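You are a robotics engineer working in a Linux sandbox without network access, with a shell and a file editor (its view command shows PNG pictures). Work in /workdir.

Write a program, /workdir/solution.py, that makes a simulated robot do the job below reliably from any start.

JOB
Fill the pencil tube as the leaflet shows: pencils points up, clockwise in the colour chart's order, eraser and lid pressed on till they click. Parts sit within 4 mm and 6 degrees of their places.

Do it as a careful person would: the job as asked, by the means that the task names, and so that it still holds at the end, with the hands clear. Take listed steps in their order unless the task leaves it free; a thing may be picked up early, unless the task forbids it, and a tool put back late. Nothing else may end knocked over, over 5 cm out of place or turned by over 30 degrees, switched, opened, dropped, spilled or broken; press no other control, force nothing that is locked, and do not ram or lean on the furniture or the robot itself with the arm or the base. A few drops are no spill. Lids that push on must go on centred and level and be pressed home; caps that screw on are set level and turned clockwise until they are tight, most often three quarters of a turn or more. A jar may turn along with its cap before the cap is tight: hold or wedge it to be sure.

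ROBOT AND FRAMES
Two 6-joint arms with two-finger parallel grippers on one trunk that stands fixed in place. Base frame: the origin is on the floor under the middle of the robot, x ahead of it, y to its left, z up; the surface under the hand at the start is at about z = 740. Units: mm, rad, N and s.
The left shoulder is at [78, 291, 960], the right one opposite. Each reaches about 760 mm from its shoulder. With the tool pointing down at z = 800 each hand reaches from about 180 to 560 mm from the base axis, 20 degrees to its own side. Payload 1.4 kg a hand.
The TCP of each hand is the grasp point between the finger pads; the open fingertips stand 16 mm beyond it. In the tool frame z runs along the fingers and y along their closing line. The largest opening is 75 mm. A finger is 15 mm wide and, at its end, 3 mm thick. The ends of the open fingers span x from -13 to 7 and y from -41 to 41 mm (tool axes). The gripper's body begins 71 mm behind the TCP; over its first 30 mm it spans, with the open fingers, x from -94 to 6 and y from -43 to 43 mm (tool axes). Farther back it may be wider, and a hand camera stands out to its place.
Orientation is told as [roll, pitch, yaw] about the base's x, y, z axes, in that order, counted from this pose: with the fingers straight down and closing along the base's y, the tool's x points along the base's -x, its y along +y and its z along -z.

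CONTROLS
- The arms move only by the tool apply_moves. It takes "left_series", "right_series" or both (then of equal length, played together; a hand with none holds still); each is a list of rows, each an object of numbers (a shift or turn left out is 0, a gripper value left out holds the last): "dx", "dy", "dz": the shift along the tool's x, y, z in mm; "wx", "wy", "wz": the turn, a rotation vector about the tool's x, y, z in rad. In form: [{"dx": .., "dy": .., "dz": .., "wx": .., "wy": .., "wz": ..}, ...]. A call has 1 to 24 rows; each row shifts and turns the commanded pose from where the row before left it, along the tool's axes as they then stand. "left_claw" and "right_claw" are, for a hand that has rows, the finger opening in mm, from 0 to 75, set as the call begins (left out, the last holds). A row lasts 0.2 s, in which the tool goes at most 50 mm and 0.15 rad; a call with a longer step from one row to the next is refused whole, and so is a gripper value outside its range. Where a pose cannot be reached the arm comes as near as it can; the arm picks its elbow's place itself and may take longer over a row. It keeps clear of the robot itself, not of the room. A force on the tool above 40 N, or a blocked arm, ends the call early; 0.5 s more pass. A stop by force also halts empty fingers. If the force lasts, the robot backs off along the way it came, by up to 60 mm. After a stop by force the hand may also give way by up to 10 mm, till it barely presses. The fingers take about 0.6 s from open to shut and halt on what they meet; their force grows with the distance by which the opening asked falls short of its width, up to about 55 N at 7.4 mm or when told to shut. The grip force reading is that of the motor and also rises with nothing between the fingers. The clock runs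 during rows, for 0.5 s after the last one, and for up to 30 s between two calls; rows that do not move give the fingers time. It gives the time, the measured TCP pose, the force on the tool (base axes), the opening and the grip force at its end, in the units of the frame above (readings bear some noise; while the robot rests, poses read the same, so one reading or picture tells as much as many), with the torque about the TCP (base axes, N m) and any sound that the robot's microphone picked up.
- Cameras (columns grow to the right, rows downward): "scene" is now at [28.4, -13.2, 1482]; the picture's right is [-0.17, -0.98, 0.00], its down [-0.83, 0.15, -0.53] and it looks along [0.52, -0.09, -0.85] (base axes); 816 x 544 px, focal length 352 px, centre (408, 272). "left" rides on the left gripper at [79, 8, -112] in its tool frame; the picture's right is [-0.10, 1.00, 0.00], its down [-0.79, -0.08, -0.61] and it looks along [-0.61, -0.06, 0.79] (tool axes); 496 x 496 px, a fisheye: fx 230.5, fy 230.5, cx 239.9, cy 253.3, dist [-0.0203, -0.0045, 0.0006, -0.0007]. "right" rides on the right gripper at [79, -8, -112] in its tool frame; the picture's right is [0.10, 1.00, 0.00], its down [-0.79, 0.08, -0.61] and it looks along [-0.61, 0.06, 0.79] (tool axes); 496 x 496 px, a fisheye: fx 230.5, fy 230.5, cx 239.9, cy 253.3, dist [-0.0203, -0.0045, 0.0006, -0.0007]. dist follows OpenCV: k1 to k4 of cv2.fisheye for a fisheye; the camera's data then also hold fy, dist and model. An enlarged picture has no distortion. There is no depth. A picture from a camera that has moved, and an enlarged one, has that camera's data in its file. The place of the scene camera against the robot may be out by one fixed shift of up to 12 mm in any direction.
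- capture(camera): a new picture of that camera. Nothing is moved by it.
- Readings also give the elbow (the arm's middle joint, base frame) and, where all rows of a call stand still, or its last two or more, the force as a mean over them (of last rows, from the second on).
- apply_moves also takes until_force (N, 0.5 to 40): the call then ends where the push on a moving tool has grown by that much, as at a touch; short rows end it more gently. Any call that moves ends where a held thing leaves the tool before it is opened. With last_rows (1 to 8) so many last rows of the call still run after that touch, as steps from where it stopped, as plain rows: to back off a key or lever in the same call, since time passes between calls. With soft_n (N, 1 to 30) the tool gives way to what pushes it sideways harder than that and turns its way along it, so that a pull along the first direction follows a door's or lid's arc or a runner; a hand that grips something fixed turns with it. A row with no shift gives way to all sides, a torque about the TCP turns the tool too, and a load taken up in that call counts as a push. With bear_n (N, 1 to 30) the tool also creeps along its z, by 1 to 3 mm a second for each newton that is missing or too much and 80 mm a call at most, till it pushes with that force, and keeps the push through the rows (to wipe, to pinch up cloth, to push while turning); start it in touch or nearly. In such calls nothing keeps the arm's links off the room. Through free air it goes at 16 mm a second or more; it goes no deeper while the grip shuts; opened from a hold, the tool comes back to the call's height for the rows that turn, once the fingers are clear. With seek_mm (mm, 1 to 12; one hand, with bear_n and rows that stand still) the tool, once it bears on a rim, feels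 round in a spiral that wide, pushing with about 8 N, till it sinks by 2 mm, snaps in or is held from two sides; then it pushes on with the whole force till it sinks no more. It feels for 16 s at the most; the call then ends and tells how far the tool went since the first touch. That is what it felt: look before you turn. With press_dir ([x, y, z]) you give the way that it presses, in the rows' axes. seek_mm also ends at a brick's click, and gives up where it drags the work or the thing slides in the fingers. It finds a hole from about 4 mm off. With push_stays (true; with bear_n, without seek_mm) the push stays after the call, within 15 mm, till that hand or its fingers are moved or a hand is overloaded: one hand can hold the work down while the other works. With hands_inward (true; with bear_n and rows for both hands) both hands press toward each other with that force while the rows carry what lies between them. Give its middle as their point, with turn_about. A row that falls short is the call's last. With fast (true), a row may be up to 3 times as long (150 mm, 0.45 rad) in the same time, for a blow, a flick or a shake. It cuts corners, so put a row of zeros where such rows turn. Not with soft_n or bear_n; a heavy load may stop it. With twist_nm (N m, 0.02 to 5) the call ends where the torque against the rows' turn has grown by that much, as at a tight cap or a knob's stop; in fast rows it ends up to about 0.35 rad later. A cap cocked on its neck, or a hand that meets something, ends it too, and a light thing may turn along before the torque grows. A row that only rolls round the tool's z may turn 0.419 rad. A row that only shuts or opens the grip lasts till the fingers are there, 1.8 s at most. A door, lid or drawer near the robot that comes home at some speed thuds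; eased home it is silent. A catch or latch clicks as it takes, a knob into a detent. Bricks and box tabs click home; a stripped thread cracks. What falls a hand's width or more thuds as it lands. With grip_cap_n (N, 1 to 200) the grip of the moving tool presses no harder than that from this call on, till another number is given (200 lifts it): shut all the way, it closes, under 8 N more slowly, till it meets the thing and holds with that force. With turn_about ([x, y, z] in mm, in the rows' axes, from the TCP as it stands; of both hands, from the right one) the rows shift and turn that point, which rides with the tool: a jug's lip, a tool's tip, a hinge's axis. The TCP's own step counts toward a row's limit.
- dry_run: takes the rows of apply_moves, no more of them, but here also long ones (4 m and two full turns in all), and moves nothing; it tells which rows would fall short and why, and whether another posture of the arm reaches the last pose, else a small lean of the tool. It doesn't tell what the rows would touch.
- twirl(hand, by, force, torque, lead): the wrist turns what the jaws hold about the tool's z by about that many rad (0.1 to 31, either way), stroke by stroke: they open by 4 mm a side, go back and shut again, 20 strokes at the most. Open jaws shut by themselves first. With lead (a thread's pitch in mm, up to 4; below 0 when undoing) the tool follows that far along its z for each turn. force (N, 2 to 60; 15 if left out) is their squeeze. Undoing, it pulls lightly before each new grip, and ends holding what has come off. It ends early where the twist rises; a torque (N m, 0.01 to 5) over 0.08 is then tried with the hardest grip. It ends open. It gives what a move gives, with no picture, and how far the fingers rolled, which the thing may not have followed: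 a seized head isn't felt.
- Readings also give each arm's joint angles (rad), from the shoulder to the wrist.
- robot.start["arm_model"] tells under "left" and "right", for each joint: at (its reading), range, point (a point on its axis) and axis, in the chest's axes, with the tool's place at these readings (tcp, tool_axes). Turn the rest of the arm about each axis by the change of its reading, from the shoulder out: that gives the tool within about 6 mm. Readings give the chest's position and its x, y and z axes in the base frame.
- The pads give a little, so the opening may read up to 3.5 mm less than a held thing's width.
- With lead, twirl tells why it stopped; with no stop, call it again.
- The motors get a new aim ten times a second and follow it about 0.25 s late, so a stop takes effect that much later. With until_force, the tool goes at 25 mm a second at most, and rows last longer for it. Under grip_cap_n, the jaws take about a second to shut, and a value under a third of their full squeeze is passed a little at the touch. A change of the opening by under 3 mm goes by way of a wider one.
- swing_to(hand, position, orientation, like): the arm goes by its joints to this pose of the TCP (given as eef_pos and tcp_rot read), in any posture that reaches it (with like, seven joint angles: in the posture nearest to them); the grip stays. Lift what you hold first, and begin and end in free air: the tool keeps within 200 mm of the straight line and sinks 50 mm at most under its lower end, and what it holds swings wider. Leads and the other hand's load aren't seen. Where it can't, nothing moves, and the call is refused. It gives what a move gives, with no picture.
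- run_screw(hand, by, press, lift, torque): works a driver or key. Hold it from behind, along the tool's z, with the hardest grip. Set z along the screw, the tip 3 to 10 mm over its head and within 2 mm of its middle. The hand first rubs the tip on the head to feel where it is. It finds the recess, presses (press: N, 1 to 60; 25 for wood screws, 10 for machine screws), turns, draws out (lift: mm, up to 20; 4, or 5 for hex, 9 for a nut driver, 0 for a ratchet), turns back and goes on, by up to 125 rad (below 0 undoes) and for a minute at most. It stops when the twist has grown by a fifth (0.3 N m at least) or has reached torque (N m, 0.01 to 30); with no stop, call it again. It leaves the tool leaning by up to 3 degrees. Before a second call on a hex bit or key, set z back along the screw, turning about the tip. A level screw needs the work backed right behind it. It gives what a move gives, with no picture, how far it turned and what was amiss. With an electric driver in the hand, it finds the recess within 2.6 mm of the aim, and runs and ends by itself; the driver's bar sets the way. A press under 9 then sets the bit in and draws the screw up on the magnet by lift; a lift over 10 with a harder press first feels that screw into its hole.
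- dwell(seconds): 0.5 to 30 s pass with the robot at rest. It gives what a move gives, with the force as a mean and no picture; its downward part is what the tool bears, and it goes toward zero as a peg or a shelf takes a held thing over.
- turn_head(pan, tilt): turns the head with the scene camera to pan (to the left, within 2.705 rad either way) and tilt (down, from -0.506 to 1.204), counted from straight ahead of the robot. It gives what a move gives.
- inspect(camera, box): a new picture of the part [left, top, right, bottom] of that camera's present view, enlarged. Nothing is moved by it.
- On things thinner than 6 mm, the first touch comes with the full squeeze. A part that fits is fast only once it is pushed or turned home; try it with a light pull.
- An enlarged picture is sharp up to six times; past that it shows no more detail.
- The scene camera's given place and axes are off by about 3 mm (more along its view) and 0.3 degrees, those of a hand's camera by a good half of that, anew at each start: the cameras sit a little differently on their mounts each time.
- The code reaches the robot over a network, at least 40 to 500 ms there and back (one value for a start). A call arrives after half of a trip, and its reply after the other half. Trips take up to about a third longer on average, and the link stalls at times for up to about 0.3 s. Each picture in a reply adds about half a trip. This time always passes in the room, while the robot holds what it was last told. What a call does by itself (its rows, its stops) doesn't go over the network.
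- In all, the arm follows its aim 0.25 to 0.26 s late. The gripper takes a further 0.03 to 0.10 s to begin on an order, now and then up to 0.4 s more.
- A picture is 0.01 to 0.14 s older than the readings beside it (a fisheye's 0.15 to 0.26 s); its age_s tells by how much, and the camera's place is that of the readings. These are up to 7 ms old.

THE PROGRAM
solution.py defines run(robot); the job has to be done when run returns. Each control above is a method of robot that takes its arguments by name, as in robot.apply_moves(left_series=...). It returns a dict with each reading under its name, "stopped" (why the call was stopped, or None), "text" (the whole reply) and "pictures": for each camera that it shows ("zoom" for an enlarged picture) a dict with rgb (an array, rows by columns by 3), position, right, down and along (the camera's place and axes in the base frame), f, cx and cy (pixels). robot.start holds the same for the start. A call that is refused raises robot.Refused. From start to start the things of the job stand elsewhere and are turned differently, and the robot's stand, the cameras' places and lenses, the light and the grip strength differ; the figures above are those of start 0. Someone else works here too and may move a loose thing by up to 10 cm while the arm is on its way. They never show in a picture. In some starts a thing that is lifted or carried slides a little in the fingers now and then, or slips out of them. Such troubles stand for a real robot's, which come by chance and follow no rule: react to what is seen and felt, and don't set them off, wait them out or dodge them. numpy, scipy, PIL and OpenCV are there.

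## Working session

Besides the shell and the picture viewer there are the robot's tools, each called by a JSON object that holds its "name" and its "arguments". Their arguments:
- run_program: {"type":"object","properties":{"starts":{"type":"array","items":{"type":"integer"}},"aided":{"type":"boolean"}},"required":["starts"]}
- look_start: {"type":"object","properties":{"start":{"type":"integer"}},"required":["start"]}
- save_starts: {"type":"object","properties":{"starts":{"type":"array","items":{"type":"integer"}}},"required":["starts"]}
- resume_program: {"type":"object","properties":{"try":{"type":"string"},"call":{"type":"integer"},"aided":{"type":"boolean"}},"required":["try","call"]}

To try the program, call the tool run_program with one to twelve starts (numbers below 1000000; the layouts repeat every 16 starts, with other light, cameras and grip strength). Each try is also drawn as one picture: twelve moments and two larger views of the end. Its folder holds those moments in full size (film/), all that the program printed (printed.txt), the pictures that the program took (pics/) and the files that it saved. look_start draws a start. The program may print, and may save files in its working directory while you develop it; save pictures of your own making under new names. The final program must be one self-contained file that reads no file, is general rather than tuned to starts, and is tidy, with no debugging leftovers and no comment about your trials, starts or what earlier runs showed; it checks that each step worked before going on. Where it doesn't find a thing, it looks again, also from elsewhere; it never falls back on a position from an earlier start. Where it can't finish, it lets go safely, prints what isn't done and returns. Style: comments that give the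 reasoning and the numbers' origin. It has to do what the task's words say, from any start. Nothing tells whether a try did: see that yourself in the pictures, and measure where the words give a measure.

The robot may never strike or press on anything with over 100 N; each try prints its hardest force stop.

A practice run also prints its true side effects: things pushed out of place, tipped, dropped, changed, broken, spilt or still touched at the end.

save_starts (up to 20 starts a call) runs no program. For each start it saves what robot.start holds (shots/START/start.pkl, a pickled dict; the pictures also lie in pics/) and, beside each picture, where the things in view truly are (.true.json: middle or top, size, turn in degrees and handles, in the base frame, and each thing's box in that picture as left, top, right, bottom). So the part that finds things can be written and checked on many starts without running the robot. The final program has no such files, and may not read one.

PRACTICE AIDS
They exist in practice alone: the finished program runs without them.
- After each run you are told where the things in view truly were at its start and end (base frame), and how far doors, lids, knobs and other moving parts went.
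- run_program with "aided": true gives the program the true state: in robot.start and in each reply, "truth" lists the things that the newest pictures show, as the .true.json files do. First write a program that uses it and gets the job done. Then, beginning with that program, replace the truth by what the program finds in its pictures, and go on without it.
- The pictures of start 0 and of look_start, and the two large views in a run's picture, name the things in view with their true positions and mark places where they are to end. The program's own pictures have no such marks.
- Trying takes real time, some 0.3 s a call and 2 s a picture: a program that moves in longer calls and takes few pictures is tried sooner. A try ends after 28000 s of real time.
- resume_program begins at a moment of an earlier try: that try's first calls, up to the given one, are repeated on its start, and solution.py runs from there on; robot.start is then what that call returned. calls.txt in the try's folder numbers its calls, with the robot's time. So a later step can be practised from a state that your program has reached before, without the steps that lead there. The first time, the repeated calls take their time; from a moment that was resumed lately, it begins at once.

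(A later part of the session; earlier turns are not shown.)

View /workdir/v/a.jpg

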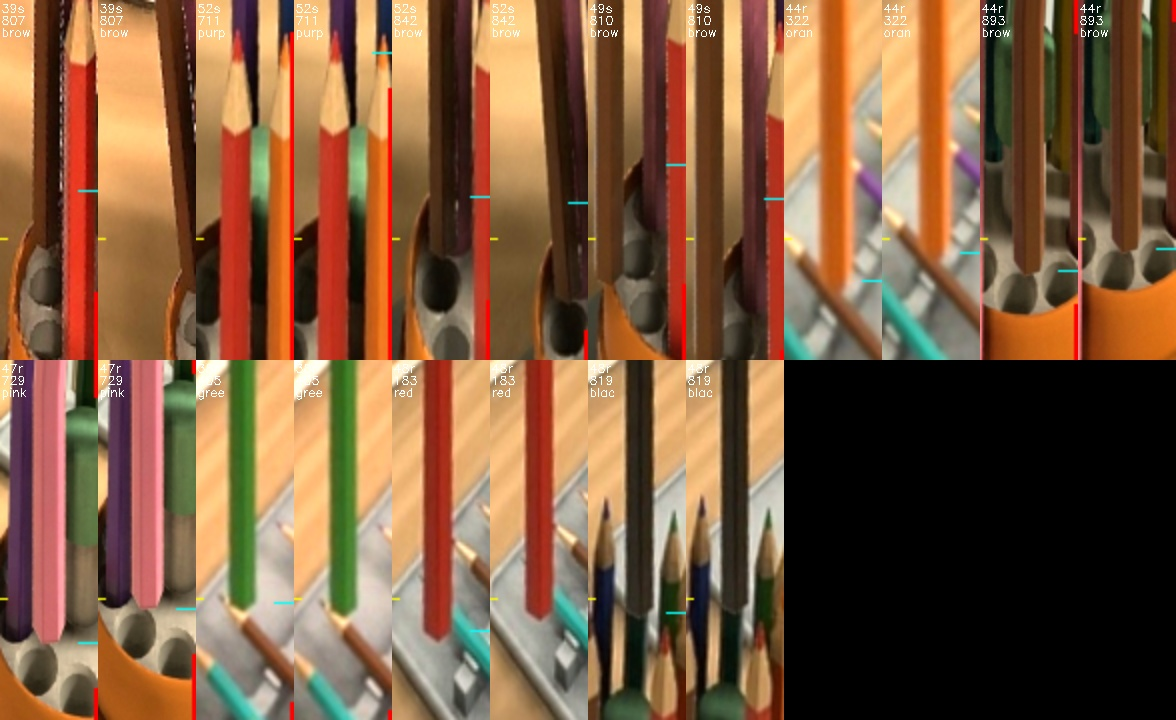

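```bash
cd /workdir/dev; wc -l parts/*; cat parts/0_head.py parts/1_arm.py
```

```text
  113 parts/0_head.py
  144 parts/1_arm.py
  133 parts/2_shapes.py
  214 parts/3_picture.py
  255 parts/4_world.py
  223 parts/5_rig.py
  200 parts/6_find.py
  543 parts/7_job.py
 1825 total
"""Fill the pencil tube as the leaflet shows.

Order of work: tube into the holder, insert into the tube, eraser onto the insert's pin,
ten pencils points up and clockwise in the chart's order, lid on.

The fits leave about a millimetre of play, while the arms' readings are off by several
millimetres and degrees. So one Kalman filter (World) holds the errors of the cameras and
arms together with the poses of all parts, and every picture corrects it by fitting the
parts' known outlines to the picture's edges. The arms (Arm) are steered joint by joint
against their friction. Job holds the steps and their checks.

Units: mm, rad, N, s. Poses are 4 x 4 matrices; a twist is a shift and a rotation vector.
"""
import itertools
from collections import namedtuple
from contextlib import suppress
from functools import cached_property, partial

import cv2
import numpy as np
from scipy.ndimage import binary_erosion, gaussian_filter1d
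from scipy.optimize import linear_sum_assignment
from scipy.spatial import ConvexHull
from scipy.spatial.transform import Rotation

X, Y, Z = np.eye(3)
ZERO = np.zeros(3)
TABLE = 740.0  # height of the table top, from the task; it defines the estimate's heights


class Setback(Exception):
    """A step did not work; the step is tried again from its beginning."""


# ------------------------------------------------------------------ rigid motions

def unit(v):
    return v / (np.linalg.norm(v, axis=-1, keepdims=True) + 1e-12)


def frame(shift=ZERO, turn=ZERO):
    """The pose with this position and this rotation vector."""
    pose = np.eye(4)
    pose[:3, :3] = cv2.Rodrigues(np.asarray(turn, float))[0]
    pose[:3, 3] = shift
    return pose


def from_axes(origin, x, y, z):
    return np.vstack([np.column_stack([x, y, z, origin]), [0, 0, 0, 1]])


def from_twist(twist):
    return frame(twist[:3], twist[3:])


def twist_of(pose):
    return np.concatenate([pose[:3, 3], cv2.Rodrigues(pose[:3, :3])[0].ravel()])


def inverse(pose):
    back = np.eye(4)
    back[:3, :3] = pose[:3, :3].T
    back[:3, 3] = -pose[:3, 3] @ pose[:3, :3]
    return back


def carry(pose, points):
    """Points given in a pose's axes, told in the axes that the pose is given in."""
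    return points @ pose[:3, :3].T + pose[:3, 3]


def shifted(pose, shift):
    moved = pose.copy()
    moved[:3, 3] += shift
    return moved


def adjoint(pose):
    """Maps a small twist in a pose's own axes to the same motion in the outer axes."""
    matrix = np.zeros((6, 6))
    matrix[:3, :3] = matrix[3:, 3:] = pose[:3, :3]
    matrix[:3, 3:] = np.cross(pose[:3, 3], pose[:3, :3].T).T
    return matrix


def along(origin, axis, across=Z):
    """A pose whose z runs along axis and whose y lies as near to across as it can."""
    x = unit(np.cross(across, axis))
    return from_axes(origin, x, np.cross(axis, x), axis)


def hand_pose(position, heading, tilt):
    """The tool with a level closing line, leaning by tilt from straight down toward heading."""
    return frame(position, Z * heading) @ frame(turn=Y * (np.pi - tilt))


def stands(pose):
    return pose[2, 2] > 0.7


def bearing(v):
    return np.arctan2(v[1], v[0])


def wrap(angle):
    return (angle + np.pi) % (2 * np.pi) - np.pi


def circle(radius, height, count):
    angles = 2 * np.pi * np.arange(count) / count
    return np.column_stack([radius * np.cos(angles), radius * np.sin(angles), np.full(count, height)])


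# ------------------------------------------------------------------ the arms

# Joint axes, the links after them and the ranges, as robot.start["arm_model"] tells them.
# The last link ends at the TCP. Angles count as for the right arm; the left is its mirror.
AXES = np.array([Z, Y, Y, Y, X, Z])
LINKS = np.array([[20, 0, 0], [0, 0, 264], [-60, 0, 245], [0, 0, 74], [0, 0, 0], [44, 0, 166.3]])
LOWER = np.array([-2.583, -1.536, 0.3, -1.536, -1.536, -2.059])
UPPER = np.array([3.019, 2.059, 3.054, 1.536, 1.536, 2.059])

# A joint moves only once its aim is this far ahead (rad, measured in small steps).
FRICTION = np.array([0.006, 0.022, 0.016, 0.018, 0.010, 0.009])
# Torque per radian of aim beyond that (N m, measured by pressing on the table).
STIFFNESS = np.array([70.0, 65.0, 75.0, 13.0, 11.0, 10.0])
# The soft wrist joints trail the others by about 0.09 s, which is this part of a row.
WRIST_LEAD = np.array([0, 0, 0, 0.45, 0.45, 0.45])


class Hull:
    """A convex piece of the robot: its faces for lines of sight, its skin for clearances."""

    def __init__(self, corners):
        corners = np.array(corners, float)
        faces = np.unique(ConvexHull(corners).equations.round(4), axis=0)
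        self.faces = np.resize(faces, (12, 4))  # repeated to one length, so that hulls stack
        halves = [(a + b) / 2 for a, b in itertools.combinations(corners, 2)]
        self.skin = np.unique(np.vstack([corners, halves]), axis=0)


def block(*ranges):
    return Hull(list(itertools.product(*ranges)))


# Pieces by the link that carries them (6 is the tool), from the task's figures and pictures.
PIECES = [(1, block((-33, 33), (-35, 35), (-30, 290))),
          (2, block((-88, 28), (-34, 34), (-28, 70))),
          (2, block((-86, -34), (-27, 27), (70, 272))),
          (3, block((-70, 30), (-32, 32), (0, 102))),
          (6, block((-74, -14), (-30, 30), (-166, -95))),
          (6, block((-94, 6), (-46, 46), (-101, -70))),
          (6, block((-22, 75), (-12, 12), (-134, -120))),
          (6, block((70, 102), (-21, 21), (-137, -106)))]
# A finger is a wedge: (x, thickness, z) of its corners, with the pad's face at y = 0.
FINGER = [(6.5, 3, 16), (-7.5, 3, 16), (10, 25, -69), (-89, 12, -69)]
FINGERS = {side: Hull([(x, side * y, z) for x, thick, z in FINGER for y in (0, thick)])
           for side in (1, -1)}
HAND = np.vstack([hull.skin for link, hull in PIECES if link == 6])
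# The robot keeps its hands out of these blocks (found with dry_run): beam, chest and shoulders.
TRUNK = [block((-200, 160), (-440, 440), (0, 850)), block((-200, 125), (-385, 385), (850, 1040))]


def chain(q):
    """Poses of the six links and of the tool, seen from the shoulder."""
    poses, pose, link = [], np.eye(4), ZERO
    for axis, angle, next_link in zip(AXES, q, LINKS):
        pose = pose @ frame(link, axis * angle)
        poses.append(pose)
        link = next_link
    return poses + [pose @ frame(link)]


def joints_for(pose):
    """Joint angles (elbow up) for a tool pose seen from the shoulder; None if too far."""
    wrist = carry(pose, -LINKS[5])
    swivel = bearing(wrist)
    rest = frame(turn=-Z * swivel) @ pose
    sway, pitch = -np.arcsin(np.clip(rest[1, 2], -1, 1)), np.arctan2(rest[0, 2], rest[2, 2])
    roll = bearing((frame(turn=-X * sway) @ frame(turn=-Y * pitch) @ rest)[:, 0])
    out = np.hypot(*wrist[:2]) - LINKS[0, 0] - LINKS[3, 2] * np.sin(pitch)
    up = wrist[2] - LINKS[3, 2] * np.cos(pitch)
    upper, fore = LINKS[1, 2], np.linalg.norm(LINKS[2])
    cosine = (out ** 2 + up ** 2 - upper ** 2 - fore ** 2) / (2 * upper * fore)
    if abs(cosine) > 1:
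        return None
    bend = np.arccos(cosine)
    shoulder = np.arctan2(out, up) - np.arctan2(fore * np.sin(bend), upper + fore * cosine)
    elbow = bend + np.arctan2(-LINKS[2, 0], LINKS[2, 2])
    return np.array([swivel, shoulder, elbow, wrap(pitch - shoulder - elbow), sway, roll])


def room_left(q):
    """How far the joint that is nearest to an end of its range can still turn."""
    return -1.0 if q is None else min((q - LOWER).min(), (UPPER - q).min())


class Arm:
    """What is read from one arm and what it was told."""

    def __init__(self, side, reply):
        self.side = side
        self.outward = 1 if side == "left" else -1
        self.shoulder = frame([60, 300 * self.outward, 960])
        self.read(reply)
        self.aim = self.q.copy()
        self.last_way = np.zeros(6)  # the way each joint last moved
        self.opening = self.width
        self.slack = {1: FRICTION.copy(), -1: FRICTION.copy()}  # learnt anew as the arm moves
        self.holds, self.parked = None, False

    def read(self, reply):
        roll, pitch, yaw = reply[self.side + "_tcp_rot"]
        pose = (frame(reply[self.side + "_eef_pos"], Z * yaw) @ frame(turn=Y * pitch)
                @ frame(turn=X * roll) @ frame(turn=Y * np.pi))
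        self.q = joints_for(inverse(self.shoulder) @ pose)
        self.posture = list(reply[self.side + "_joint angles"])
        self.width = reply[self.side + "_width"]
        self.force = np.array(reply[self.side + "_force"])

    def trunk_gap(self, q):
        """How far the hand is from the trunk at these readings."""
        hand = carry(self.shoulder @ chain(q)[-1], HAND)
        return min((hand @ hull.faces[:, :3].T + hull.faces[:, 3]).max(1).min() for hull in TRUNK)

    def rows_through(self, aims):
        """Rows of apply_moves that take the commanded pose through these joint angles."""
        poses = [chain(q)[-1] for q in [self.aim] + list(aims)]
        return [dict(zip(("dx", "dy", "dz", "wx", "wy", "wz"), twist_of(inverse(a) @ b).tolist()))
                for a, b in zip(poses, poses[1:])]

    def ahead(self, step):
        """How far the aim has to lead each joint for it to move the way of step."""
        return np.where(step > 0, self.slack[1], -self.slack[-1])

    def learn(self, step):
        """After a free move, the aim's lead on each moved joint is its friction there."""
        for way, slack in self.slack.items():
            moved = step * way > 0
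            lead = np.clip(way * (self.aim - self.q), 0.1 * FRICTION, 2.2 * FRICTION)
            slack[moved] += 0.7 * (lead - slack)[moved]


def between(a, b, stride, swing=0.125):
    """Even steps in the joints from a to b, in which the tool goes stride and turns swing at most."""
    count = 1
    while True:
        path = np.linspace(a, b, count + 1)
        poses = [chain(q)[-1] for q in path]
        steps = np.array([twist_of(inverse(p) @ r) for p, r in zip(poses, poses[1:])])
        excess = max(np.linalg.norm(steps[:, :3], axis=1).max() / stride,
                     np.linalg.norm(steps[:, 3:], axis=1).max() / swing)
        if excess <= 1:
            return list(path[1:])
        count = int(np.ceil(count * excess))
```

```bash
cd /workdir/dev; cat parts/2_shapes.py parts/3_picture.py
```

```text
# ------------------------------------------------------------------ the parts

Outline = namedtuple("Outline", "points tangents outward spins")
SMOOTH, LINE = 0, 1  # a profile's corner shows only against the background, or always


class Shape:
    """A part that is round about its z axis, with z = 0 at its foot.

    profiles: runs of (radius, height, SMOOTH or LINE), outward along the underside, then up
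    shells:   (inner radius, outer radius, foot, top) of what is solid and cannot be seen through
    clear:    further shells, which can be seen through
    paints:   (colour, points that show this colour from any side)
    marks:    circles (middle, radius) off the axis, which tell how the part is turned
    loose_edge: by how much the true outline may be wider or narrower all round
    pitch:    the distance between the points on long flanks
    """

    def __init__(self, profiles, shells, paints, clear=(), marks=(), loose_edge=0.03, pitch=12):
        self.profiles = [np.array(profile, float) for profile in profiles]
        self.shells = np.array(shells, float)
        self.paints = [(colour, np.array(points, float)) for colour, points in paints]
        self.marks, self.loose_edge, self.pitch = marks, loose_edge, pitch
        self.solids = np.array([*shells, *clear], float)
        self.radius, self.height = self.solids[:, 1].max(), self.solids[:, 3].max()
        self.skin = np.vstack([circle(outer, z, int(outer / 2) + 3) for _, outer, foot, top in self.solids
                               for z in np.linspace(foot, top, int((top - foot) // 15) + 2)])

    def outline(self, eye):
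        """Points on the lines that the part shows to an eye at this place, hidden or not."""
        rows = [row for profile in self.profiles for row in self.profile_lines(profile, eye)]
        for middle, radius in self.marks:
            if unit(eye - middle)[2] > 0.15:  # edge on, any straight line would pass for them
                rows += [(middle + radius * out, np.cross(Z, out), ZERO, middle) for out in circle(1, 0, 8)]
        return Outline(*np.array(rows).transpose(1, 0, 2))

    def profile_lines(self, profile, eye):
        toward, distance = unit(eye * [1, 1, 0]), np.hypot(*eye[:2])
        sideways = np.cross(Z, toward)
        corners = profile[:, :2]
        normals = unit(np.diff(corners, axis=0)[:, ::-1] * [1, -1])
        # A band of the surface faces the eye where slope * cos(angle from the eye's side) > least.
        slope = normals[:, 0] * distance
        least = normals[:, 0] * corners[:-1, 0] - normals[:, 1] * (eye[2] - corners[:-1, 1])
        for k in np.flatnonzero(abs(least) < slope):  # bands that turn away: straight flanks
            cosine, run = least[k] / slope[k], corners[k + 1] - corners[k]
            length = np.linalg.norm(run)
            count = int(min(length / 1.5, 4 + length / self.pitch))
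            for side in (1, -1):
                out = toward * cosine + sideways * side * np.sqrt(1 - cosine ** 2)
                for r, z in corners[k] + run * (np.arange(count)[:, None] + 0.5) / max(count, 1):
                    yield (out * r + Z * z, unit(out * run[0] + Z * run[1]),
                           out * normals[k, 0] + Z * normals[k, 1], ZERO)
        for k, (r, z, kind) in enumerate(profile[1:-1]):  # corners: arcs, with more points on wide ones
            count = 2 * int(4 * np.sqrt(r))
            angles = 2 * np.pi * (np.arange(count) + 0.5) / count
            before, after = slope[k:k + 2, None] * np.cos(angles) > least[k:k + 2, None]
            brink, normal = before != after, unit(normals[k] + normals[k + 1])
            outs = np.outer(np.cos(angles), toward) + np.outer(np.sin(angles), sideways)
            rounds = np.outer(np.cos(angles), sideways) - np.outer(np.sin(angles), toward)
            for i in np.flatnonzero(brink | (before & (kind == LINE))):
                yield outs[i] * r + Z * z, rounds[i], (outs[i] * normal[0] + Z * normal[1]) * brink[i], ZERO

    def hides(self, points, eye, margin):
        """Which points (own axes) lie behind the part, grown by margin, as seen from eye."""
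        inner, outer, foot, top = (self.shells + margin * np.array([-1, 1, -1, 1])).T[:, :, None]
        ray = eye - points
        rise = np.where(abs(ray[:, 2]) < 1e-6, 1e-6, ray[:, 2])
        first, last = np.sort(np.clip([(foot - points[:, 2]) / rise, (top - points[:, 2]) / rise], 0, 1), axis=0)
        nearest = -(points[:, :2] * ray[:, :2]).sum(1) / ((ray[:, :2] ** 2).sum(1) + 1e-9)
        at_first, at_last, at_nearest = (np.linalg.norm(points[:, :2] + t[..., None] * ray[:, :2], axis=-1)
                                         for t in (first, last, np.clip(nearest, first, last)))
        return ((last > first) & (at_nearest < outer) & (np.maximum(at_first, at_last) > inner)).any(0)

    def distance(self, points):
        """The least distance of points (own axes) from the part, taken as solid."""
        _, outer, foot, top = self.solids.T[:, :, None]
        beside = np.hypot(points[:, 0], points[:, 1]) - outer
        beyond = np.maximum(foot - points[:, 2], points[:, 2] - top)
        return np.hypot(np.maximum(beside, 0), np.maximum(beyond, 0)).min()


def on_axis(*heights):
    return [(0, 0, z) for z in heights]


# Colours as red, green and blue over those of the table's wood in the same camera, which
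# takes out the light and the camera's cast. All sizes were measured in enlarged pictures.
COLOURS = {"red": (0.9, 0.31, 0.34), "orange": (1.1, 0.69, 0.31), "yellow": (1.12, 1.1, 0.27),
           "green": (0.31, 0.85, 0.51), "teal": (0.21, 0.9, 1.18), "blue": (0.27, 0.47, 1.35),
           "purple": (0.54, 0.39, 1.1), "pink": (1.1, 0.73, 1.24), "brown": (0.52, 0.4, 0.34),
           "black": (0.23, 0.27, 0.31), "stone": (0.64, 0.8, 1.05), "card": (0.98, 0.65, 0.26),
           "ivory": (0.97, 1.09, 1.3), "rubber": (0.59, 1.05, 1.02), "cedar": (1.05, 1.05, 1.03),
           "wood": (1.0, 1.0, 1.0)}
# Clockwise from above, as the colour chart prints them and as steps 5 to 7 of the leaflet list them.
PENCILS = ("red", "orange", "yellow", "green", "teal", "blue", "purple", "pink", "brown", "black")
STANDING = (0.8, 0.72, 0.63)  # an upright pencil gets less light, and more of it from the wood
HOLES = circle(18.6, 79.8, 10)  # the holes' mouths in the insert, anticlockwise

SHAPES = {
    "holder": Shape([[(0, 0, SMOOTH), (57.5, 0, SMOOTH), (57.5, 26.1, SMOOTH), (56.3, 28.9, SMOOTH),
                      (53.5, 30, SMOOTH), (30.7, 30, LINE), (29.9, 27, SMOOTH), (29.9, 9.4, LINE),
                      (0, 9.4, SMOOTH)]],
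                    [(30.7, 57.5, 0, 27), (30.7, 55, 27, 30)], [("stone", circle(44, 30, 12))]),
    "tube": Shape([[(0, 0, SMOOTH), (28.6, 0, SMOOTH), (28.6, 62.6, LINE), (28.6, 65.6, LINE),
                    (28.6, 68, SMOOTH), (27.0, 68, SMOOTH), (27.0, 88, SMOOTH), (25.6, 88, LINE),
                    (25.6, 2, SMOOTH)]],
                  [(25.6, 28.6, 0, 68), (25.6, 27.0, 68, 88), (0, 25.6, 0, 2)],
                  [("card", circle(26.6, 80, 12))]),
    "insert": Shape([[(0, 0, SMOOTH), (24.8, 0, SMOOTH), (24.8, 79.8, LINE), (6.05, 79.8, SMOOTH),
                      (6.05, 104, SMOOTH), (2.6, 104, SMOOTH), (2.6, 111, SMOOTH), (1.6, 112, SMOOTH),
                      (0, 112, SMOOTH)]],
                    [(0, 24.8, 0, 79.8), (0, 6.05, 79.8, 104), (0, 2.6, 104, 112)],
                    [("ivory", on_axis(10, 20, 30, 40, 85, 92, 99))],
                    marks=[(hole, 5.55) for hole in HOLES]),
    "eraser": Shape([[(0, 0, SMOOTH), (7.7, 0, SMOOTH), (8.5, 0.8, SMOOTH), (8.5, 21.5, SMOOTH),
                      (7.8, 23.3, SMOOTH), (6.0, 24, SMOOTH), (0, 24, SMOOTH)]],
                    [(0, 8.5, 0, 22), (0, 7, 22, 24)], [("rubber", on_axis(2, 7, 12, 17, 22))]),
    "lid": Shape([[(27.3, 0.4, SMOOTH), (29.2, 0.4, SMOOTH), (29.2, 5.3, LINE), (29.2, 6, SMOOTH)],
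                  [(29.3, 113, SMOOTH), (29.3, 114, LINE), (29.3, 122, SMOOTH), (25.4, 122, LINE),
                   (25.4, 120, SMOOTH)]],
                 [(27.3, 29.2, 0.4, 5.3), (25.4, 29.3, 114, 122)], [("card", circle(27.3, 120, 12))],
                 clear=[(27.3, 29.3, 5.3, 114)]),
}
# A pencil is six-sided, 7 mm over the flats and 8 over the corners, so its flanks are loose.
SHAPES.update({
    name: Shape([[(0, 0, SMOOTH), (2.8, 0, SMOOTH), (3.7, 0.9, SMOOTH), (3.7, 156.8, LINE),
                  (0.4, 175, SMOOTH), (0, 175, SMOOTH)]],
                [(0, 3.8, 0, 157), (0, 0.5, 157, 175)],
                [(name, on_axis(*np.linspace(4, 148, 25))), ("cedar", on_axis(162, 166))],
                loose_edge=0.25, pitch=7) for name in PENCILS})


# ------------------------------------------------------------------ pictures

DIRECTIONS = 8  # edge directions that are told apart in the coarse search


def colour_features(tint):
    """Hue and brightness of colours, scaled so that shading moves them by about 1."""
    total = tint.sum(-1, keepdims=True) + 0.05
    return np.concatenate([tint / total / 0.07, np.log(total) / 0.6], axis=-1)


class Picture:
    """One picture, with its lens and the maps that the outline search reads."""

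    def __init__(self, camera, data, wood=None):
        self.camera = camera
        self.pose = from_axes(data["position"], data["right"], data["down"], data["along"])
        self.pose = from_twist(twist_of(self.pose))  # the axes come rounded: square them up
        self.focal, self.centre = data["f"], np.array([data["cx"], data["cy"]])
        self.fisheye = data["dist"] if data.get("model") == "fisheye" else None
        self.rgb = data["rgb"].astype(np.float32)
        self.size = np.array(self.rgb.shape[1::-1])
        self.wood = self.wood_colour() if wood is None else wood
        self.likenesses = {}

    def project(self, points):
        """Pixels of points given in the camera's axes."""
        across, depth = points[..., :2], np.maximum(points[..., 2:], 1)
        if self.fisheye is None:
            return across * (self.focal / depth) + self.centre
        radius = np.linalg.norm(across, axis=-1, keepdims=True) + 1e-9
        angle = np.arctan2(radius, depth)
        bent = angle * np.polyval([*self.fisheye[::-1], 1], angle ** 2)
        return across * (self.focal * bent / radius) + self.centre

    def cells(self, points):
        """Columns and rows of the pixels nearest to points given in the camera's axes."""
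        pixels = np.moveaxis(self.project(points), -1, 0)
        return [np.clip(values + 0.5, 0, size - 1).astype(int) for values, size in zip(pixels, self.size)]

    def like(self, colour, points):
        """0 to 1 for points in the camera's axes: how like this colour the picture is there."""
        x, y = self.cells(points)
        return self.likeness(colour)[y, x] / 255

    def share(self, pencil, points):
        """The share of points (camera's axes) whose colour is nearer to this pencil's than to any other's."""
        x, y = self.cells(points)
        chart = colour_features(np.array([COLOURS[name] for name in PENCILS]) * STANDING)
        nearest = np.linalg.norm(self.features[y, x][:, None] - chart, axis=-1).argmin(1)
        return np.mean(nearest == PENCILS.index(pencil))

    def shows(self, points, border=4):
        """Which points (camera's axes) fall into the picture; a fisheye ends 61 degrees out."""
        pixels = self.project(points)
        inside = ((pixels > border) & (pixels < self.size - 1 - border)).all(-1)
        return inside & (unit(points)[..., 2] > np.cos(np.radians(61)))

    def sample(self, pixels):
        return cv2.remap(self.rgb, pixels.astype(np.float32), None, cv2.INTER_LINEAR,
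                         borderMode=cv2.BORDER_REPLICATE)

    def wood_colour(self):
        """The usual colour among the warm, moderately saturated spots of the table in view."""
        spots = carry(inverse(self.pose), table_grid(10))
        colours = self.sample(self.project(spots[self.shows(spots)])[None])[0] + 1
        steps = -np.diff(np.log(colours), axis=1)
        return np.median(colours[((steps > 0.1) & (steps < 0.65)).all(1)], axis=0)

    @cached_property
    def features(self):
        return colour_features(cv2.GaussianBlur(self.rgb, (0, 0), 0.6) / self.wood)

    def likeness(self, colour):
        """Map of how like this colour the pixels are, 0 to 255."""
        if colour not in self.likenesses:
            gap = self.features - colour_features(np.float32(COLOURS[colour]))
            self.likenesses[colour] = (255 * np.exp(-0.5 * np.einsum("ijk,ijk->ij", gap, gap))).astype(np.uint8)
        return self.likenesses[colour]

    @cached_property
    def edge_maps(self):
        """For each direction, a map of how clearly an edge runs that way, 0 to 255."""
        smooth = cv2.GaussianBlur(self.rgb, (0, 0), 0.8)
        dx, dy = (cv2.Sobel(smooth, -1, *order, scale=1 / 8) for order in ((1, 0), (0, 1)))
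        xx, yy, xy = (np.einsum("ijk,ijk->ij", a, b) for a, b in ((dx, dx), (dy, dy), (dx, dy)))
        scale = 1 / (xx + yy + self.faint ** 2)
        plus, cross = (xx - yy) * scale, 2 * xy * scale  # the gradient's doubled angle
        doubled = 2 * np.pi * np.arange(DIRECTIONS) / DIRECTIONS
        return [cv2.addWeighted(plus, 400 * np.cos(a), cross, 400 * np.sin(a), -145, dtype=cv2.CV_8U)
                for a in doubled]

    @property
    def faint(self):
        """The gradient (levels per pixel) that the wood's grain and the noise reach."""
        return 0.018 * self.wood.mean()

    def edges_near(self, pixels, normals, reach):
        """For each pixel the offset along its normal to the likeliest edge, and its clearness."""
        offsets = np.arange(-np.ceil(reach) - 2, np.ceil(reach) + 2.1, 0.5)
        line = pixels[:, None] + offsets[:, None] * normals[:, None]
        tangents = (normals[:, ::-1] * [1, -1])[:, None]
        strip = np.mean([self.sample(line + k * tangents) for k in (-1.5, 0, 1.5)], axis=0)
        slope = 2 * np.linalg.norm(gaussian_filter1d(strip, 1.4, axis=1, order=1), axis=2)
        before, here, after = slope[:, :-2], slope[:, 1:-1], slope[:, 2:]
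        peak = (here >= before) & (here > after) & (abs(offsets[1:-1]) <= reach)
        best = np.argmax(peak * here * np.exp(-(offsets[1:-1] / reach) ** 2), axis=1)
        peak, before, here, after = (a[np.arange(len(best)), best] for a in (peak, before, here, after))
        between_samples = 0.25 * (before - after) / np.minimum(before - 2 * here + after, -1e-6)
        return ((offsets[1:-1][best] + between_samples) * peak,
                peak * here ** 2 / (here ** 2 + self.faint ** 2))


def table_grid(step):
    """Spots on the table wherever an arm could work, out to 780 mm from a shoulder."""
    x, y = np.meshgrid(np.arange(230, 800, step), np.arange(-720, 560, step))
    spots = np.column_stack([x.ravel(), y.ravel(), np.full(x.size, TABLE)])
    return spots[np.hypot(spots[:, 0] - 60, abs(spots[:, 1]) - 300) < 780]


def point_motions(outline):
    """How each outline point moves with a twist of its part; turning a round part moves none."""
    motions = np.zeros((len(outline.points), 3, 6))
    motions[:, :, :3] = np.eye(3)
    for k, (axis, arms) in enumerate(zip((X, Y, Z), (outline.points, outline.points, outline.spins))):
        motions[:, :, 3 + k] = np.cross(axis, arms)
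    return motions


def in_picture(picture, pose, outline):
    """Pixels and unit normals of an outline, and the normal shifts per twist and per swelling."""
    points = carry(pose, outline.points)
    pixels = picture.project(points)
    per_mm = np.stack([picture.project(points + 0.1 * axis) - pixels for axis in pose[:3, :3].T], axis=-1) / 0.1
    normals = unit(np.einsum("nij,nj->ni", per_mm, outline.tangents))[:, ::-1] * [1, -1]
    across = np.einsum("ni,nij->nj", normals, per_mm)
    swelling = np.sign((across * outline.outward).sum(1)) * np.linalg.norm(across, axis=1)
    return pixels, normals, np.einsum("nj,njk->nk", across, point_motions(outline)), swelling


def pencil_foot(picture, pose, seen):
    """Where a pencil's own colour ends: pixels per twist and pixels missing. None if it is not plain.

    The flanks fit as well at any length, and the foot's outline is lost among other edges.
    """
    eye, heights = inverse(pose)[:3, 3], np.arange(-40, 60, 0.5)
    aside = unit(np.cross(Z, eye))
    lines = np.outer(heights, Z) + np.outer((-2, 0, 2, -6.5, 6.5), aside)[:, None]  # three on it, two beside
    # What comes within 7 mm of the axis, as the insert under the foot does, hides none of the pencil.
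    plain = np.all([seen(line + 7 * unit(eye)) for line in lines[:3]], axis=0)
    plain = binary_erosion(plain, iterations=6)
    body = plain & (heights > 10)
    if body.sum() < 16:
        return None
    colours = colour_features(picture.sample(picture.project(carry(pose, lines))) / picture.wood)
    own = np.median(colours[:3, body], axis=1, keepdims=True)
    # Along a pencil the colour strays by 0.6 at most; what lies beyond it differs by 1.2 or more.
    votes = np.clip(2 - np.median(np.linalg.norm(colours[:3] - own, axis=-1), axis=0) / 0.45, -1, 1)
    alike = np.linalg.norm(colours[3:] - own[1], axis=-1).max(0) < 0.9  # a ground of the same colour
    sums = np.cumsum(votes * plain * ~(alike & (votes > 0)))
    if np.ptp(heights[sums < sums.min() + 5]) > 12:
        return None
    expected = 0.4 - 2.4 * abs(eye[2]) / np.hypot(*eye[:2])  # seen aslant, the rim reaches past the axis
    slope = in_picture(picture, pose, Outline(*np.array([[Z * expected], [aside], [ZERO], [ZERO]])))[2][0]
    return slope, slope[2] * (heights[sums.argmin()] - expected)


class Template:
    """A part's outline and paint at one pose, to be scored at many poses near it."""

    def __init__(self, picture, pose, outline, paints):
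        _, normals, self.shifts, _ = in_picture(picture, pose, outline)
        direction = np.round(np.arctan2(normals[:, 1], normals[:, 0]) * DIRECTIONS / np.pi) % DIRECTIONS
        self.picture = picture
        self.maps = picture.edge_maps + [picture.likeness(colour) for colour, _ in paints]
        self.layers = np.concatenate([direction] + [np.full(len(spots), DIRECTIONS + k)
                                                    for k, (_, spots) in enumerate(paints)]).astype(int)
        points = np.vstack([outline.points] + [spots for _, spots in paints])
        painted = self.layers >= DIRECTIONS
        self.weights = np.where(painted, 0.3 / max(painted.sum(), 1), 0.7 / len(normals)) / 255
        spins = np.vstack([outline.spins, np.zeros((painted.sum(), 3))])
        self.points = carry(pose, points)
        self.motions = pose[:3, :3] @ point_motions(Outline(points, None, None, spins))

    def scores(self, twists, leeway):
        """0 to 1 for each twist, letting every point miss by up to leeway pixels."""
        moved = self.points + (twists @ self.motions.reshape(-1, 6).T).reshape(len(twists), -1, 3)
        x, y = self.picture.cells(moved)
        left, top = max(x.min() - leeway, 0), max(y.min() - leeway, 0)
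        window = np.s_[top:y.max() + leeway + 1, left:x.max() + leeway + 1]
        brush = np.ones((2 * leeway + 1,) * 2, np.uint8)
        maps = np.array([cv2.dilate(layer[window], brush) for layer in self.maps])
        return maps[self.layers, y - top, x - left] @ self.weights

    def search(self, covariance, count=1500):
        """The best twist within a covariance: a swarm of trials, drawn ever closer together."""
        random = np.random.default_rng(0)
        root = np.linalg.cholesky(covariance)
        modes = root @ np.linalg.svd(self.shifts @ root, full_matrices=False)[2].T
        sweep = np.percentile(abs(self.shifts @ modes), 95, axis=0) + 1e-9  # pixels per sigma
        leeway = 1
        while np.prod(np.maximum(2.5 * sweep / leeway, 1)) > count:
            leeway = int(leeway * 1.3) + 1
        count = int(np.clip(20 * np.prod(np.maximum(2.5 * sweep / leeway, 1)), 200, count))
        trials = 1.4 * random.standard_normal((count, len(sweep)))
        while True:
            merit = self.scores(trials @ modes.T, leeway) - 0.004 * (trials ** 2).sum(1)
            best = trials[np.argsort(-merit)[:count // 12]]
            if leeway == 0:
                return modes @ best[0]
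            scatter = np.minimum(0.6 * leeway / sweep, 0.5) * random.standard_normal((11, *best.shape))
            trials, leeway = np.vstack([best, *(best + scatter)]), leeway // 2
```

```bash
cd /workdir/dev; cat parts/4_world.py
```

```text
# ------------------------------------------------------------------ the estimate

def spread(shift, turn):
    """Standard deviations of a twist, each half given as one number or as three."""
    return np.concatenate([np.broadcast_to(shift, 3), np.broadcast_to(turn, 3)]).astype(float)


# What is left of an arm's error beyond its base and joint offsets, and over how much
# joint travel (rad) that rest changes; fitted to hand pictures of parts at known places.
PLAY, PLAY_TRAVEL = spread(1.5, 0.005), 0.6
# No single picture is trusted beyond this, for the errors of the shapes and of the edges.
FIT_FLOOR = spread(0.12, 0.002)
# Neighbouring edge points err alike, so a whole outline counts as so many free points at most.
FREE_POINTS = 32

TRAY_RIM = 10.0  # the trays are not tracked, so everything keeps above their rims
TRUNK_MARGIN = 15.0  # an aim leads the hand by up to 7 mm, and steering strays as far again

Fit = namedtuple("Fit", "name camera quality paint count twist covariance prior gain start")


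class World:
    """Kalman filter over a tree of frames: arms, tools, cameras and parts.

    Each frame is its parent's pose times a nominal offset times a small unknown twist.
    A tool's nominal offset comes from the joint readings plus unknown joint offsets.
    """

    def __init__(self, arms, pictures):
        self.arms = arms
        names = ["scene", *SHAPES] + [side + piece for side in arms
                                      for piece in ("", " base", " joints", " tool")]
        self.slot = {name: slice(6 * k, 6 * k + 6) for k, name in enumerate(names)}
        self.state = np.zeros(6 * len(names))
        self.covariance = np.zeros((len(self.state),) * 2)
        self.parent, self.offset = {}, {}
        # Camera errors are the task's figures; the arms' were fitted to hand pictures.
        self.attach("scene", None, pictures["scene"].pose, spread(6, 0.006))
        for side, arm in arms.items():
            self.attach(side + " base", None, arm.shoulder, spread(4, 0.018))
            self.attach(side + " joints", None, np.eye(4), spread(0.022, 0.022))
            self.attach(side + " tool", side + " base", np.eye(4), PLAY)
            self.attach(side, side + " tool", pictures[side].pose, spread(1.7, 0.003))
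            self.offset[side] = inverse(arm.shoulder @ chain(arm.q)[-1]) @ pictures[side].pose

    @property
    def parts(self):
        return [name for name in SHAPES if self.knows(name)]

    def knows(self, name):
        return name is None or (name in self.parent and self.knows(self.parent[name]))

    def pose(self, name):
        if name is None:
            return np.eye(4)
        if name.endswith(" tool"):
            return self.links(self.arms[name[:-5]])[-1]
        return self.pose(self.parent[name]) @ self.offset[name] @ from_twist(self.state[self.slot[name]])

    def relative(self, name, other):
        return inverse(self.pose(other)) @ self.pose(name)

    def links(self, arm, q=None):
        """True poses of an arm's links and tool at its present or at other joint readings."""
        base = self.pose(arm.side + " base")
        angles = (arm.q if q is None else q) + self.state[self.slot[arm.side + " joints"]]
        poses = [base @ link for link in chain(angles)]
        poses[-1] = poses[-1] @ from_twist(self.state[self.slot[arm.side + " tool"]])
        return poses

    def joints(self, arm, pose):
        """The joint readings at which the tool truly has this pose, or None."""
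        play = from_twist(self.state[self.slot[arm.side + " tool"]])
        q = joints_for(inverse(self.pose(arm.side + " base")) @ pose @ inverse(play))
        return None if q is None else q - self.state[self.slot[arm.side + " joints"]]

    def joint_motions(self, arm, about=ZERO):
        """The twist about a point that each joint gives the tool, as columns."""
        links = np.array(self.links(arm)[:6])
        axes = np.einsum("kij,kj->ki", links[:, :3, :3], AXES)
        return np.hstack([np.cross(axes, about - links[:, :3, 3]), axes]).T

    def sensitivity(self, name):
        """How a frame moves, as a twist about the base's origin, with each unknown."""
        if name is None:
            return np.zeros((6, len(self.state)))
        matrix = self.sensitivity(self.parent[name])
        matrix[:, self.slot[name]] = adjoint(self.pose(name))
        if name.endswith(" tool"):
            matrix[:, self.slot[name[:-5] + " joints"]] = self.joint_motions(self.arms[name[:-5]])
        return matrix

    def doubt(self, name, other):
        """Covariance of a frame's pose against another's, in its own axes, and its sensitivity."""
        matrix = adjoint(inverse(self.pose(name))) @ (self.sensitivity(name) - self.sensitivity(other))
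        return matrix @ self.covariance @ matrix.T, matrix

    def attach(self, name, parent, pose, deviations, about=None):
        """Start a frame afresh at a pose, riding on parent."""
        slot = self.slot[name]
        self.parent[name], self.offset[name] = parent, inverse(self.pose(parent)) @ pose
        self.state[slot] = self.covariance[slot] = self.covariance[:, slot] = 0
        self.loosen(name, deviations, about)

    def loosen(self, name, deviations, about=None):
        """Allow for an unseen motion, told in the frame's own axes or in those of about."""
        root = np.diag(deviations)
        if about is not None:
            root = adjoint(inverse(self.pose(name)) @ about) @ root
        self.covariance[self.slot[name], self.slot[name]] += root @ root.T

    def forget(self, name):
        self.parent.pop(name, None)

    def travelled(self, arm, step):
        """An arm has moved: what was known of its play fades."""
        kept, slot = np.exp(-np.linalg.norm(step) / PLAY_TRAVEL), self.slot[arm.side + " tool"]
        self.state[slot] *= kept
        self.covariance[slot] *= kept
        self.covariance[:, slot] *= kept
        self.loosen(arm.side + " tool", PLAY * np.sqrt(1 - kept ** 2))
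        # The first joint has 0.003 rad of backlash each way, which its reading does not show.
        self.loosen(arm.side + " joints", np.eye(6)[0] * min(abs(step[0]), 0.002))

    # -- what is in the way

    def pieces(self, arm, q=None, opening=None):
        """Poses and hulls of an arm's pieces."""
        links = self.links(arm, q)
        half = (arm.width if opening is None else opening) / 2
        return ([(links[k], hull) for k, hull in PIECES]
                + [(links[-1] @ frame(Y * side * half), hull) for side, hull in FINGERS.items()])

    def obstacles(self, arm, ignore=()):
        """Points on the parts and on the other arm, which an arm has to keep away from."""
        points = [carry(self.pose(name), SHAPES[name].skin) for name in self.parts
                  if name != arm.holds and name not in ignore]
        for other in self.arms.values():
            if other is not arm:
                points += [carry(pose, hull.skin) for pose, hull in self.pieces(other)]
        return np.vstack(points)

    def clearance(self, arm, q, obstacles, opening=None, coarse=True):
        """The least distance of an arm from the obstacles, the table and the trunk.

        Coarse moves also have to keep the load clear, and the fingertips off the table.
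        """
        pieces = self.pieces(arm, q, opening)[2:]
        faces = np.vstack([hull.faces @ inverse(pose) for pose, hull in pieces])
        gaps = (obstacles @ faces[:, :3].T + faces[:, 3]).reshape(len(obstacles), len(pieces), -1).max(-1)
        low = [carry(pose, hull.skin)[:, 2].min() for pose, hull in pieces[:None if coarse else -2]]
        gap = min(gaps.min(), min(low) - TABLE - TRAY_RIM, arm.trunk_gap(q) - TRUNK_MARGIN)
        if arm.holds and coarse:
            shape = SHAPES[arm.holds]
            pose = self.links(arm, q)[-1] @ self.relative(arm.holds, arm.side + " tool")
            gap = min(gap, shape.distance(carry(inverse(pose), obstacles)),
                      carry(pose, shape.skin)[:, 2].min() - TABLE - TRAY_RIM)
        return gap

    def blinds(self, camera):
        """A test for points that the robot or another part hides from a camera."""
        eye, faces = self.pose(camera)[:3, 3], []
        for arm in self.arms.values():
            margin = 1.5 if arm.side == camera else 4  # a hand's own fingers are known best
            faces += [hull.faces @ inverse(pose) - [0, 0, 0, margin] for pose, hull in self.pieces(arm)]
        faces = np.array([f for f in faces if (f @ [*eye, 1]).max() > 0])  # not the camera's own case
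        at_eye = faces @ [*eye, 1]
        parts = {name: inverse(self.pose(name)) for name in self.parts}

        def hidden(points, own):
            at_point = np.einsum("hfk,nk->nhf", faces[..., :3], points) + faces[..., 3]
            crossing = at_point / (at_point - at_eye + 1e-9)
            enters = np.where(at_point > 0, np.where(at_eye > 0, 2, crossing), 0).max(-1)
            leaves = np.where(at_eye > 0, np.where(at_point > 0, -1, crossing), 1).min(-1)
            mask = (enters < leaves).any(-1)
            for name, back in parts.items():
                if name != own:
                    mask |= SHAPES[name].hides(carry(back, points), carry(back, eye), 0.8)
            return mask
        return hidden

    # -- measuring

    def sight(self, picture, name, pose, hidden):
        """A test for the points of a part at a pose (camera's axes) that a picture can show."""
        placed = self.pose(picture.camera) @ pose
        return lambda points: picture.shows(carry(pose, points)) & ~hidden(carry(placed, points), name)

    def visible(self, picture, name, pose, hidden):
        """The outline and the paint of a part at a pose, as far as a picture can show them."""
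        shape, eye, seen = SHAPES[name], inverse(pose)[:3, 3], self.sight(picture, name, pose, hidden)
        outline = shape.outline(eye)
        keep = seen(outline.points) & ~shape.hides(outline.points, eye, -0.5)
        paints = [(colour, spots[seen(spots)]) for colour, spots in shape.paints]
        return Outline(*(a[keep] for a in outline)), paints

    def fit(self, picture, name):
        """Fit a part's outline to a picture without changing the estimate; None if out of sight."""
        start = self.relative(name, picture.camera)
        prior, matrix = self.doubt(name, picture.camera)
        prior += np.diag(FIT_FLOOR ** 2)
        hidden, upright_pencil = self.blinds(picture.camera), name in PENCILS and stands(self.pose(name))
        outline, paints = self.visible(picture, name, start, hidden)
        if len(outline.points) < 10:
            return None
        twist = Template(picture, start, outline, paints).search(prior)
        # The seventh unknown is a swelling of the whole outline, by blur or by a pencil's roll.
        unknown, stiffness = np.append(twist, 0), np.zeros((7, 7))
        stiffness[:6, :6] = np.linalg.inv(prior)
        for reach, foot_weight in ((3.0, 20), (2.0, 0.5)):  # at first the foot overrules all edges
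            pose = start @ from_twist(unknown[:6])
            outline, paints = self.visible(picture, name, pose, hidden)
            if len(outline.points) < 10:
                return None
            pixels, normals, shifts, swelling = in_picture(picture, pose, outline)
            per_mm = np.linalg.norm(shifts[:, :3], axis=1).mean()
            loose = SHAPES[name].loose_edge
            stiffness[6, 6] = 1 / (loose ** 2 + (0.1 / per_mm) ** 2)
            swollen = pixels + normals * (swelling * unknown[6])[:, None]
            offsets, clearness = picture.edges_near(swollen, normals, reach + (0.1 + loose) * per_mm)
            foot = upright_pencil and pencil_foot(picture, pose, self.sight(picture, name, pose, hidden))
            foot_slope, foot_offset = foot or (np.zeros(6), 0)
            slopes = np.vstack([np.column_stack([shifts, swelling]), [*foot_slope, 0]])
            wanted, tolerance = np.append(offsets, foot_offset) + slopes @ unknown, 0.6 + 0.08 * per_mm
            for widening in (3, 2, 1.4, 1, 1):
                misses = (wanted - slopes @ unknown)[:-1] / (tolerance * widening)
                weights = clearness / (1 + misses ** 2) ** 2
                weights = np.append(weights / (1 + weights.sum() / FREE_POINTS), foot_weight)
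                normal = stiffness + slopes.T * weights @ slopes / tolerance ** 2
                unknown = np.linalg.solve(normal, slopes.T * weights @ wanted / tolerance ** 2)
        if upright_pencil and not foot and self.parent[name] == picture.camera + " tool":
            return None  # it can only slip in the plane that this camera sees edge on
        quality = np.mean(clearness * (abs(wanted - slopes @ unknown)[:-1] < 1.3 * tolerance))
        colour, spots = paints[0]
        paint = picture.like(colour, carry(pose, spots)).mean() if len(spots) else 0.25
        if upright_pencil and len(spots) > 2:  # its neighbours have the same outline
            quality *= np.interp(picture.share(name, carry(pose, spots)), (0.05, 0.2), (0.4, 1))
        elif self.parent[name] is None:  # a loose thing may be mistaken for another
            quality *= np.interp(paint, (0, 0.25), (0.5, 1))
        if foot and unknown @ stiffness @ unknown > 5 ** 2:  # it ends where it cannot
            quality = 0
        gain = self.covariance @ matrix.T @ stiffness[:6, :6]
        return Fit(name, picture.camera, quality, paint, len(pixels), unknown[:6],
                   np.linalg.inv(normal)[:6, :6], prior, gain, start)

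    def accept(self, fit):
        """Take a fit into the estimate. A second step makes up for the curvature of large turns."""
        matrix = self.doubt(fit.name, fit.camera)[1]
        goal = fit.start @ from_twist(matrix @ fit.gain @ fit.twist)
        self.state += fit.gain @ fit.twist
        self.state += fit.gain @ twist_of(inverse(self.relative(fit.name, fit.camera)) @ goal)
        self.covariance -= fit.gain @ (fit.prior - fit.covariance) @ fit.gain.T
        self.covariance = (self.covariance + self.covariance.T) / 2
```

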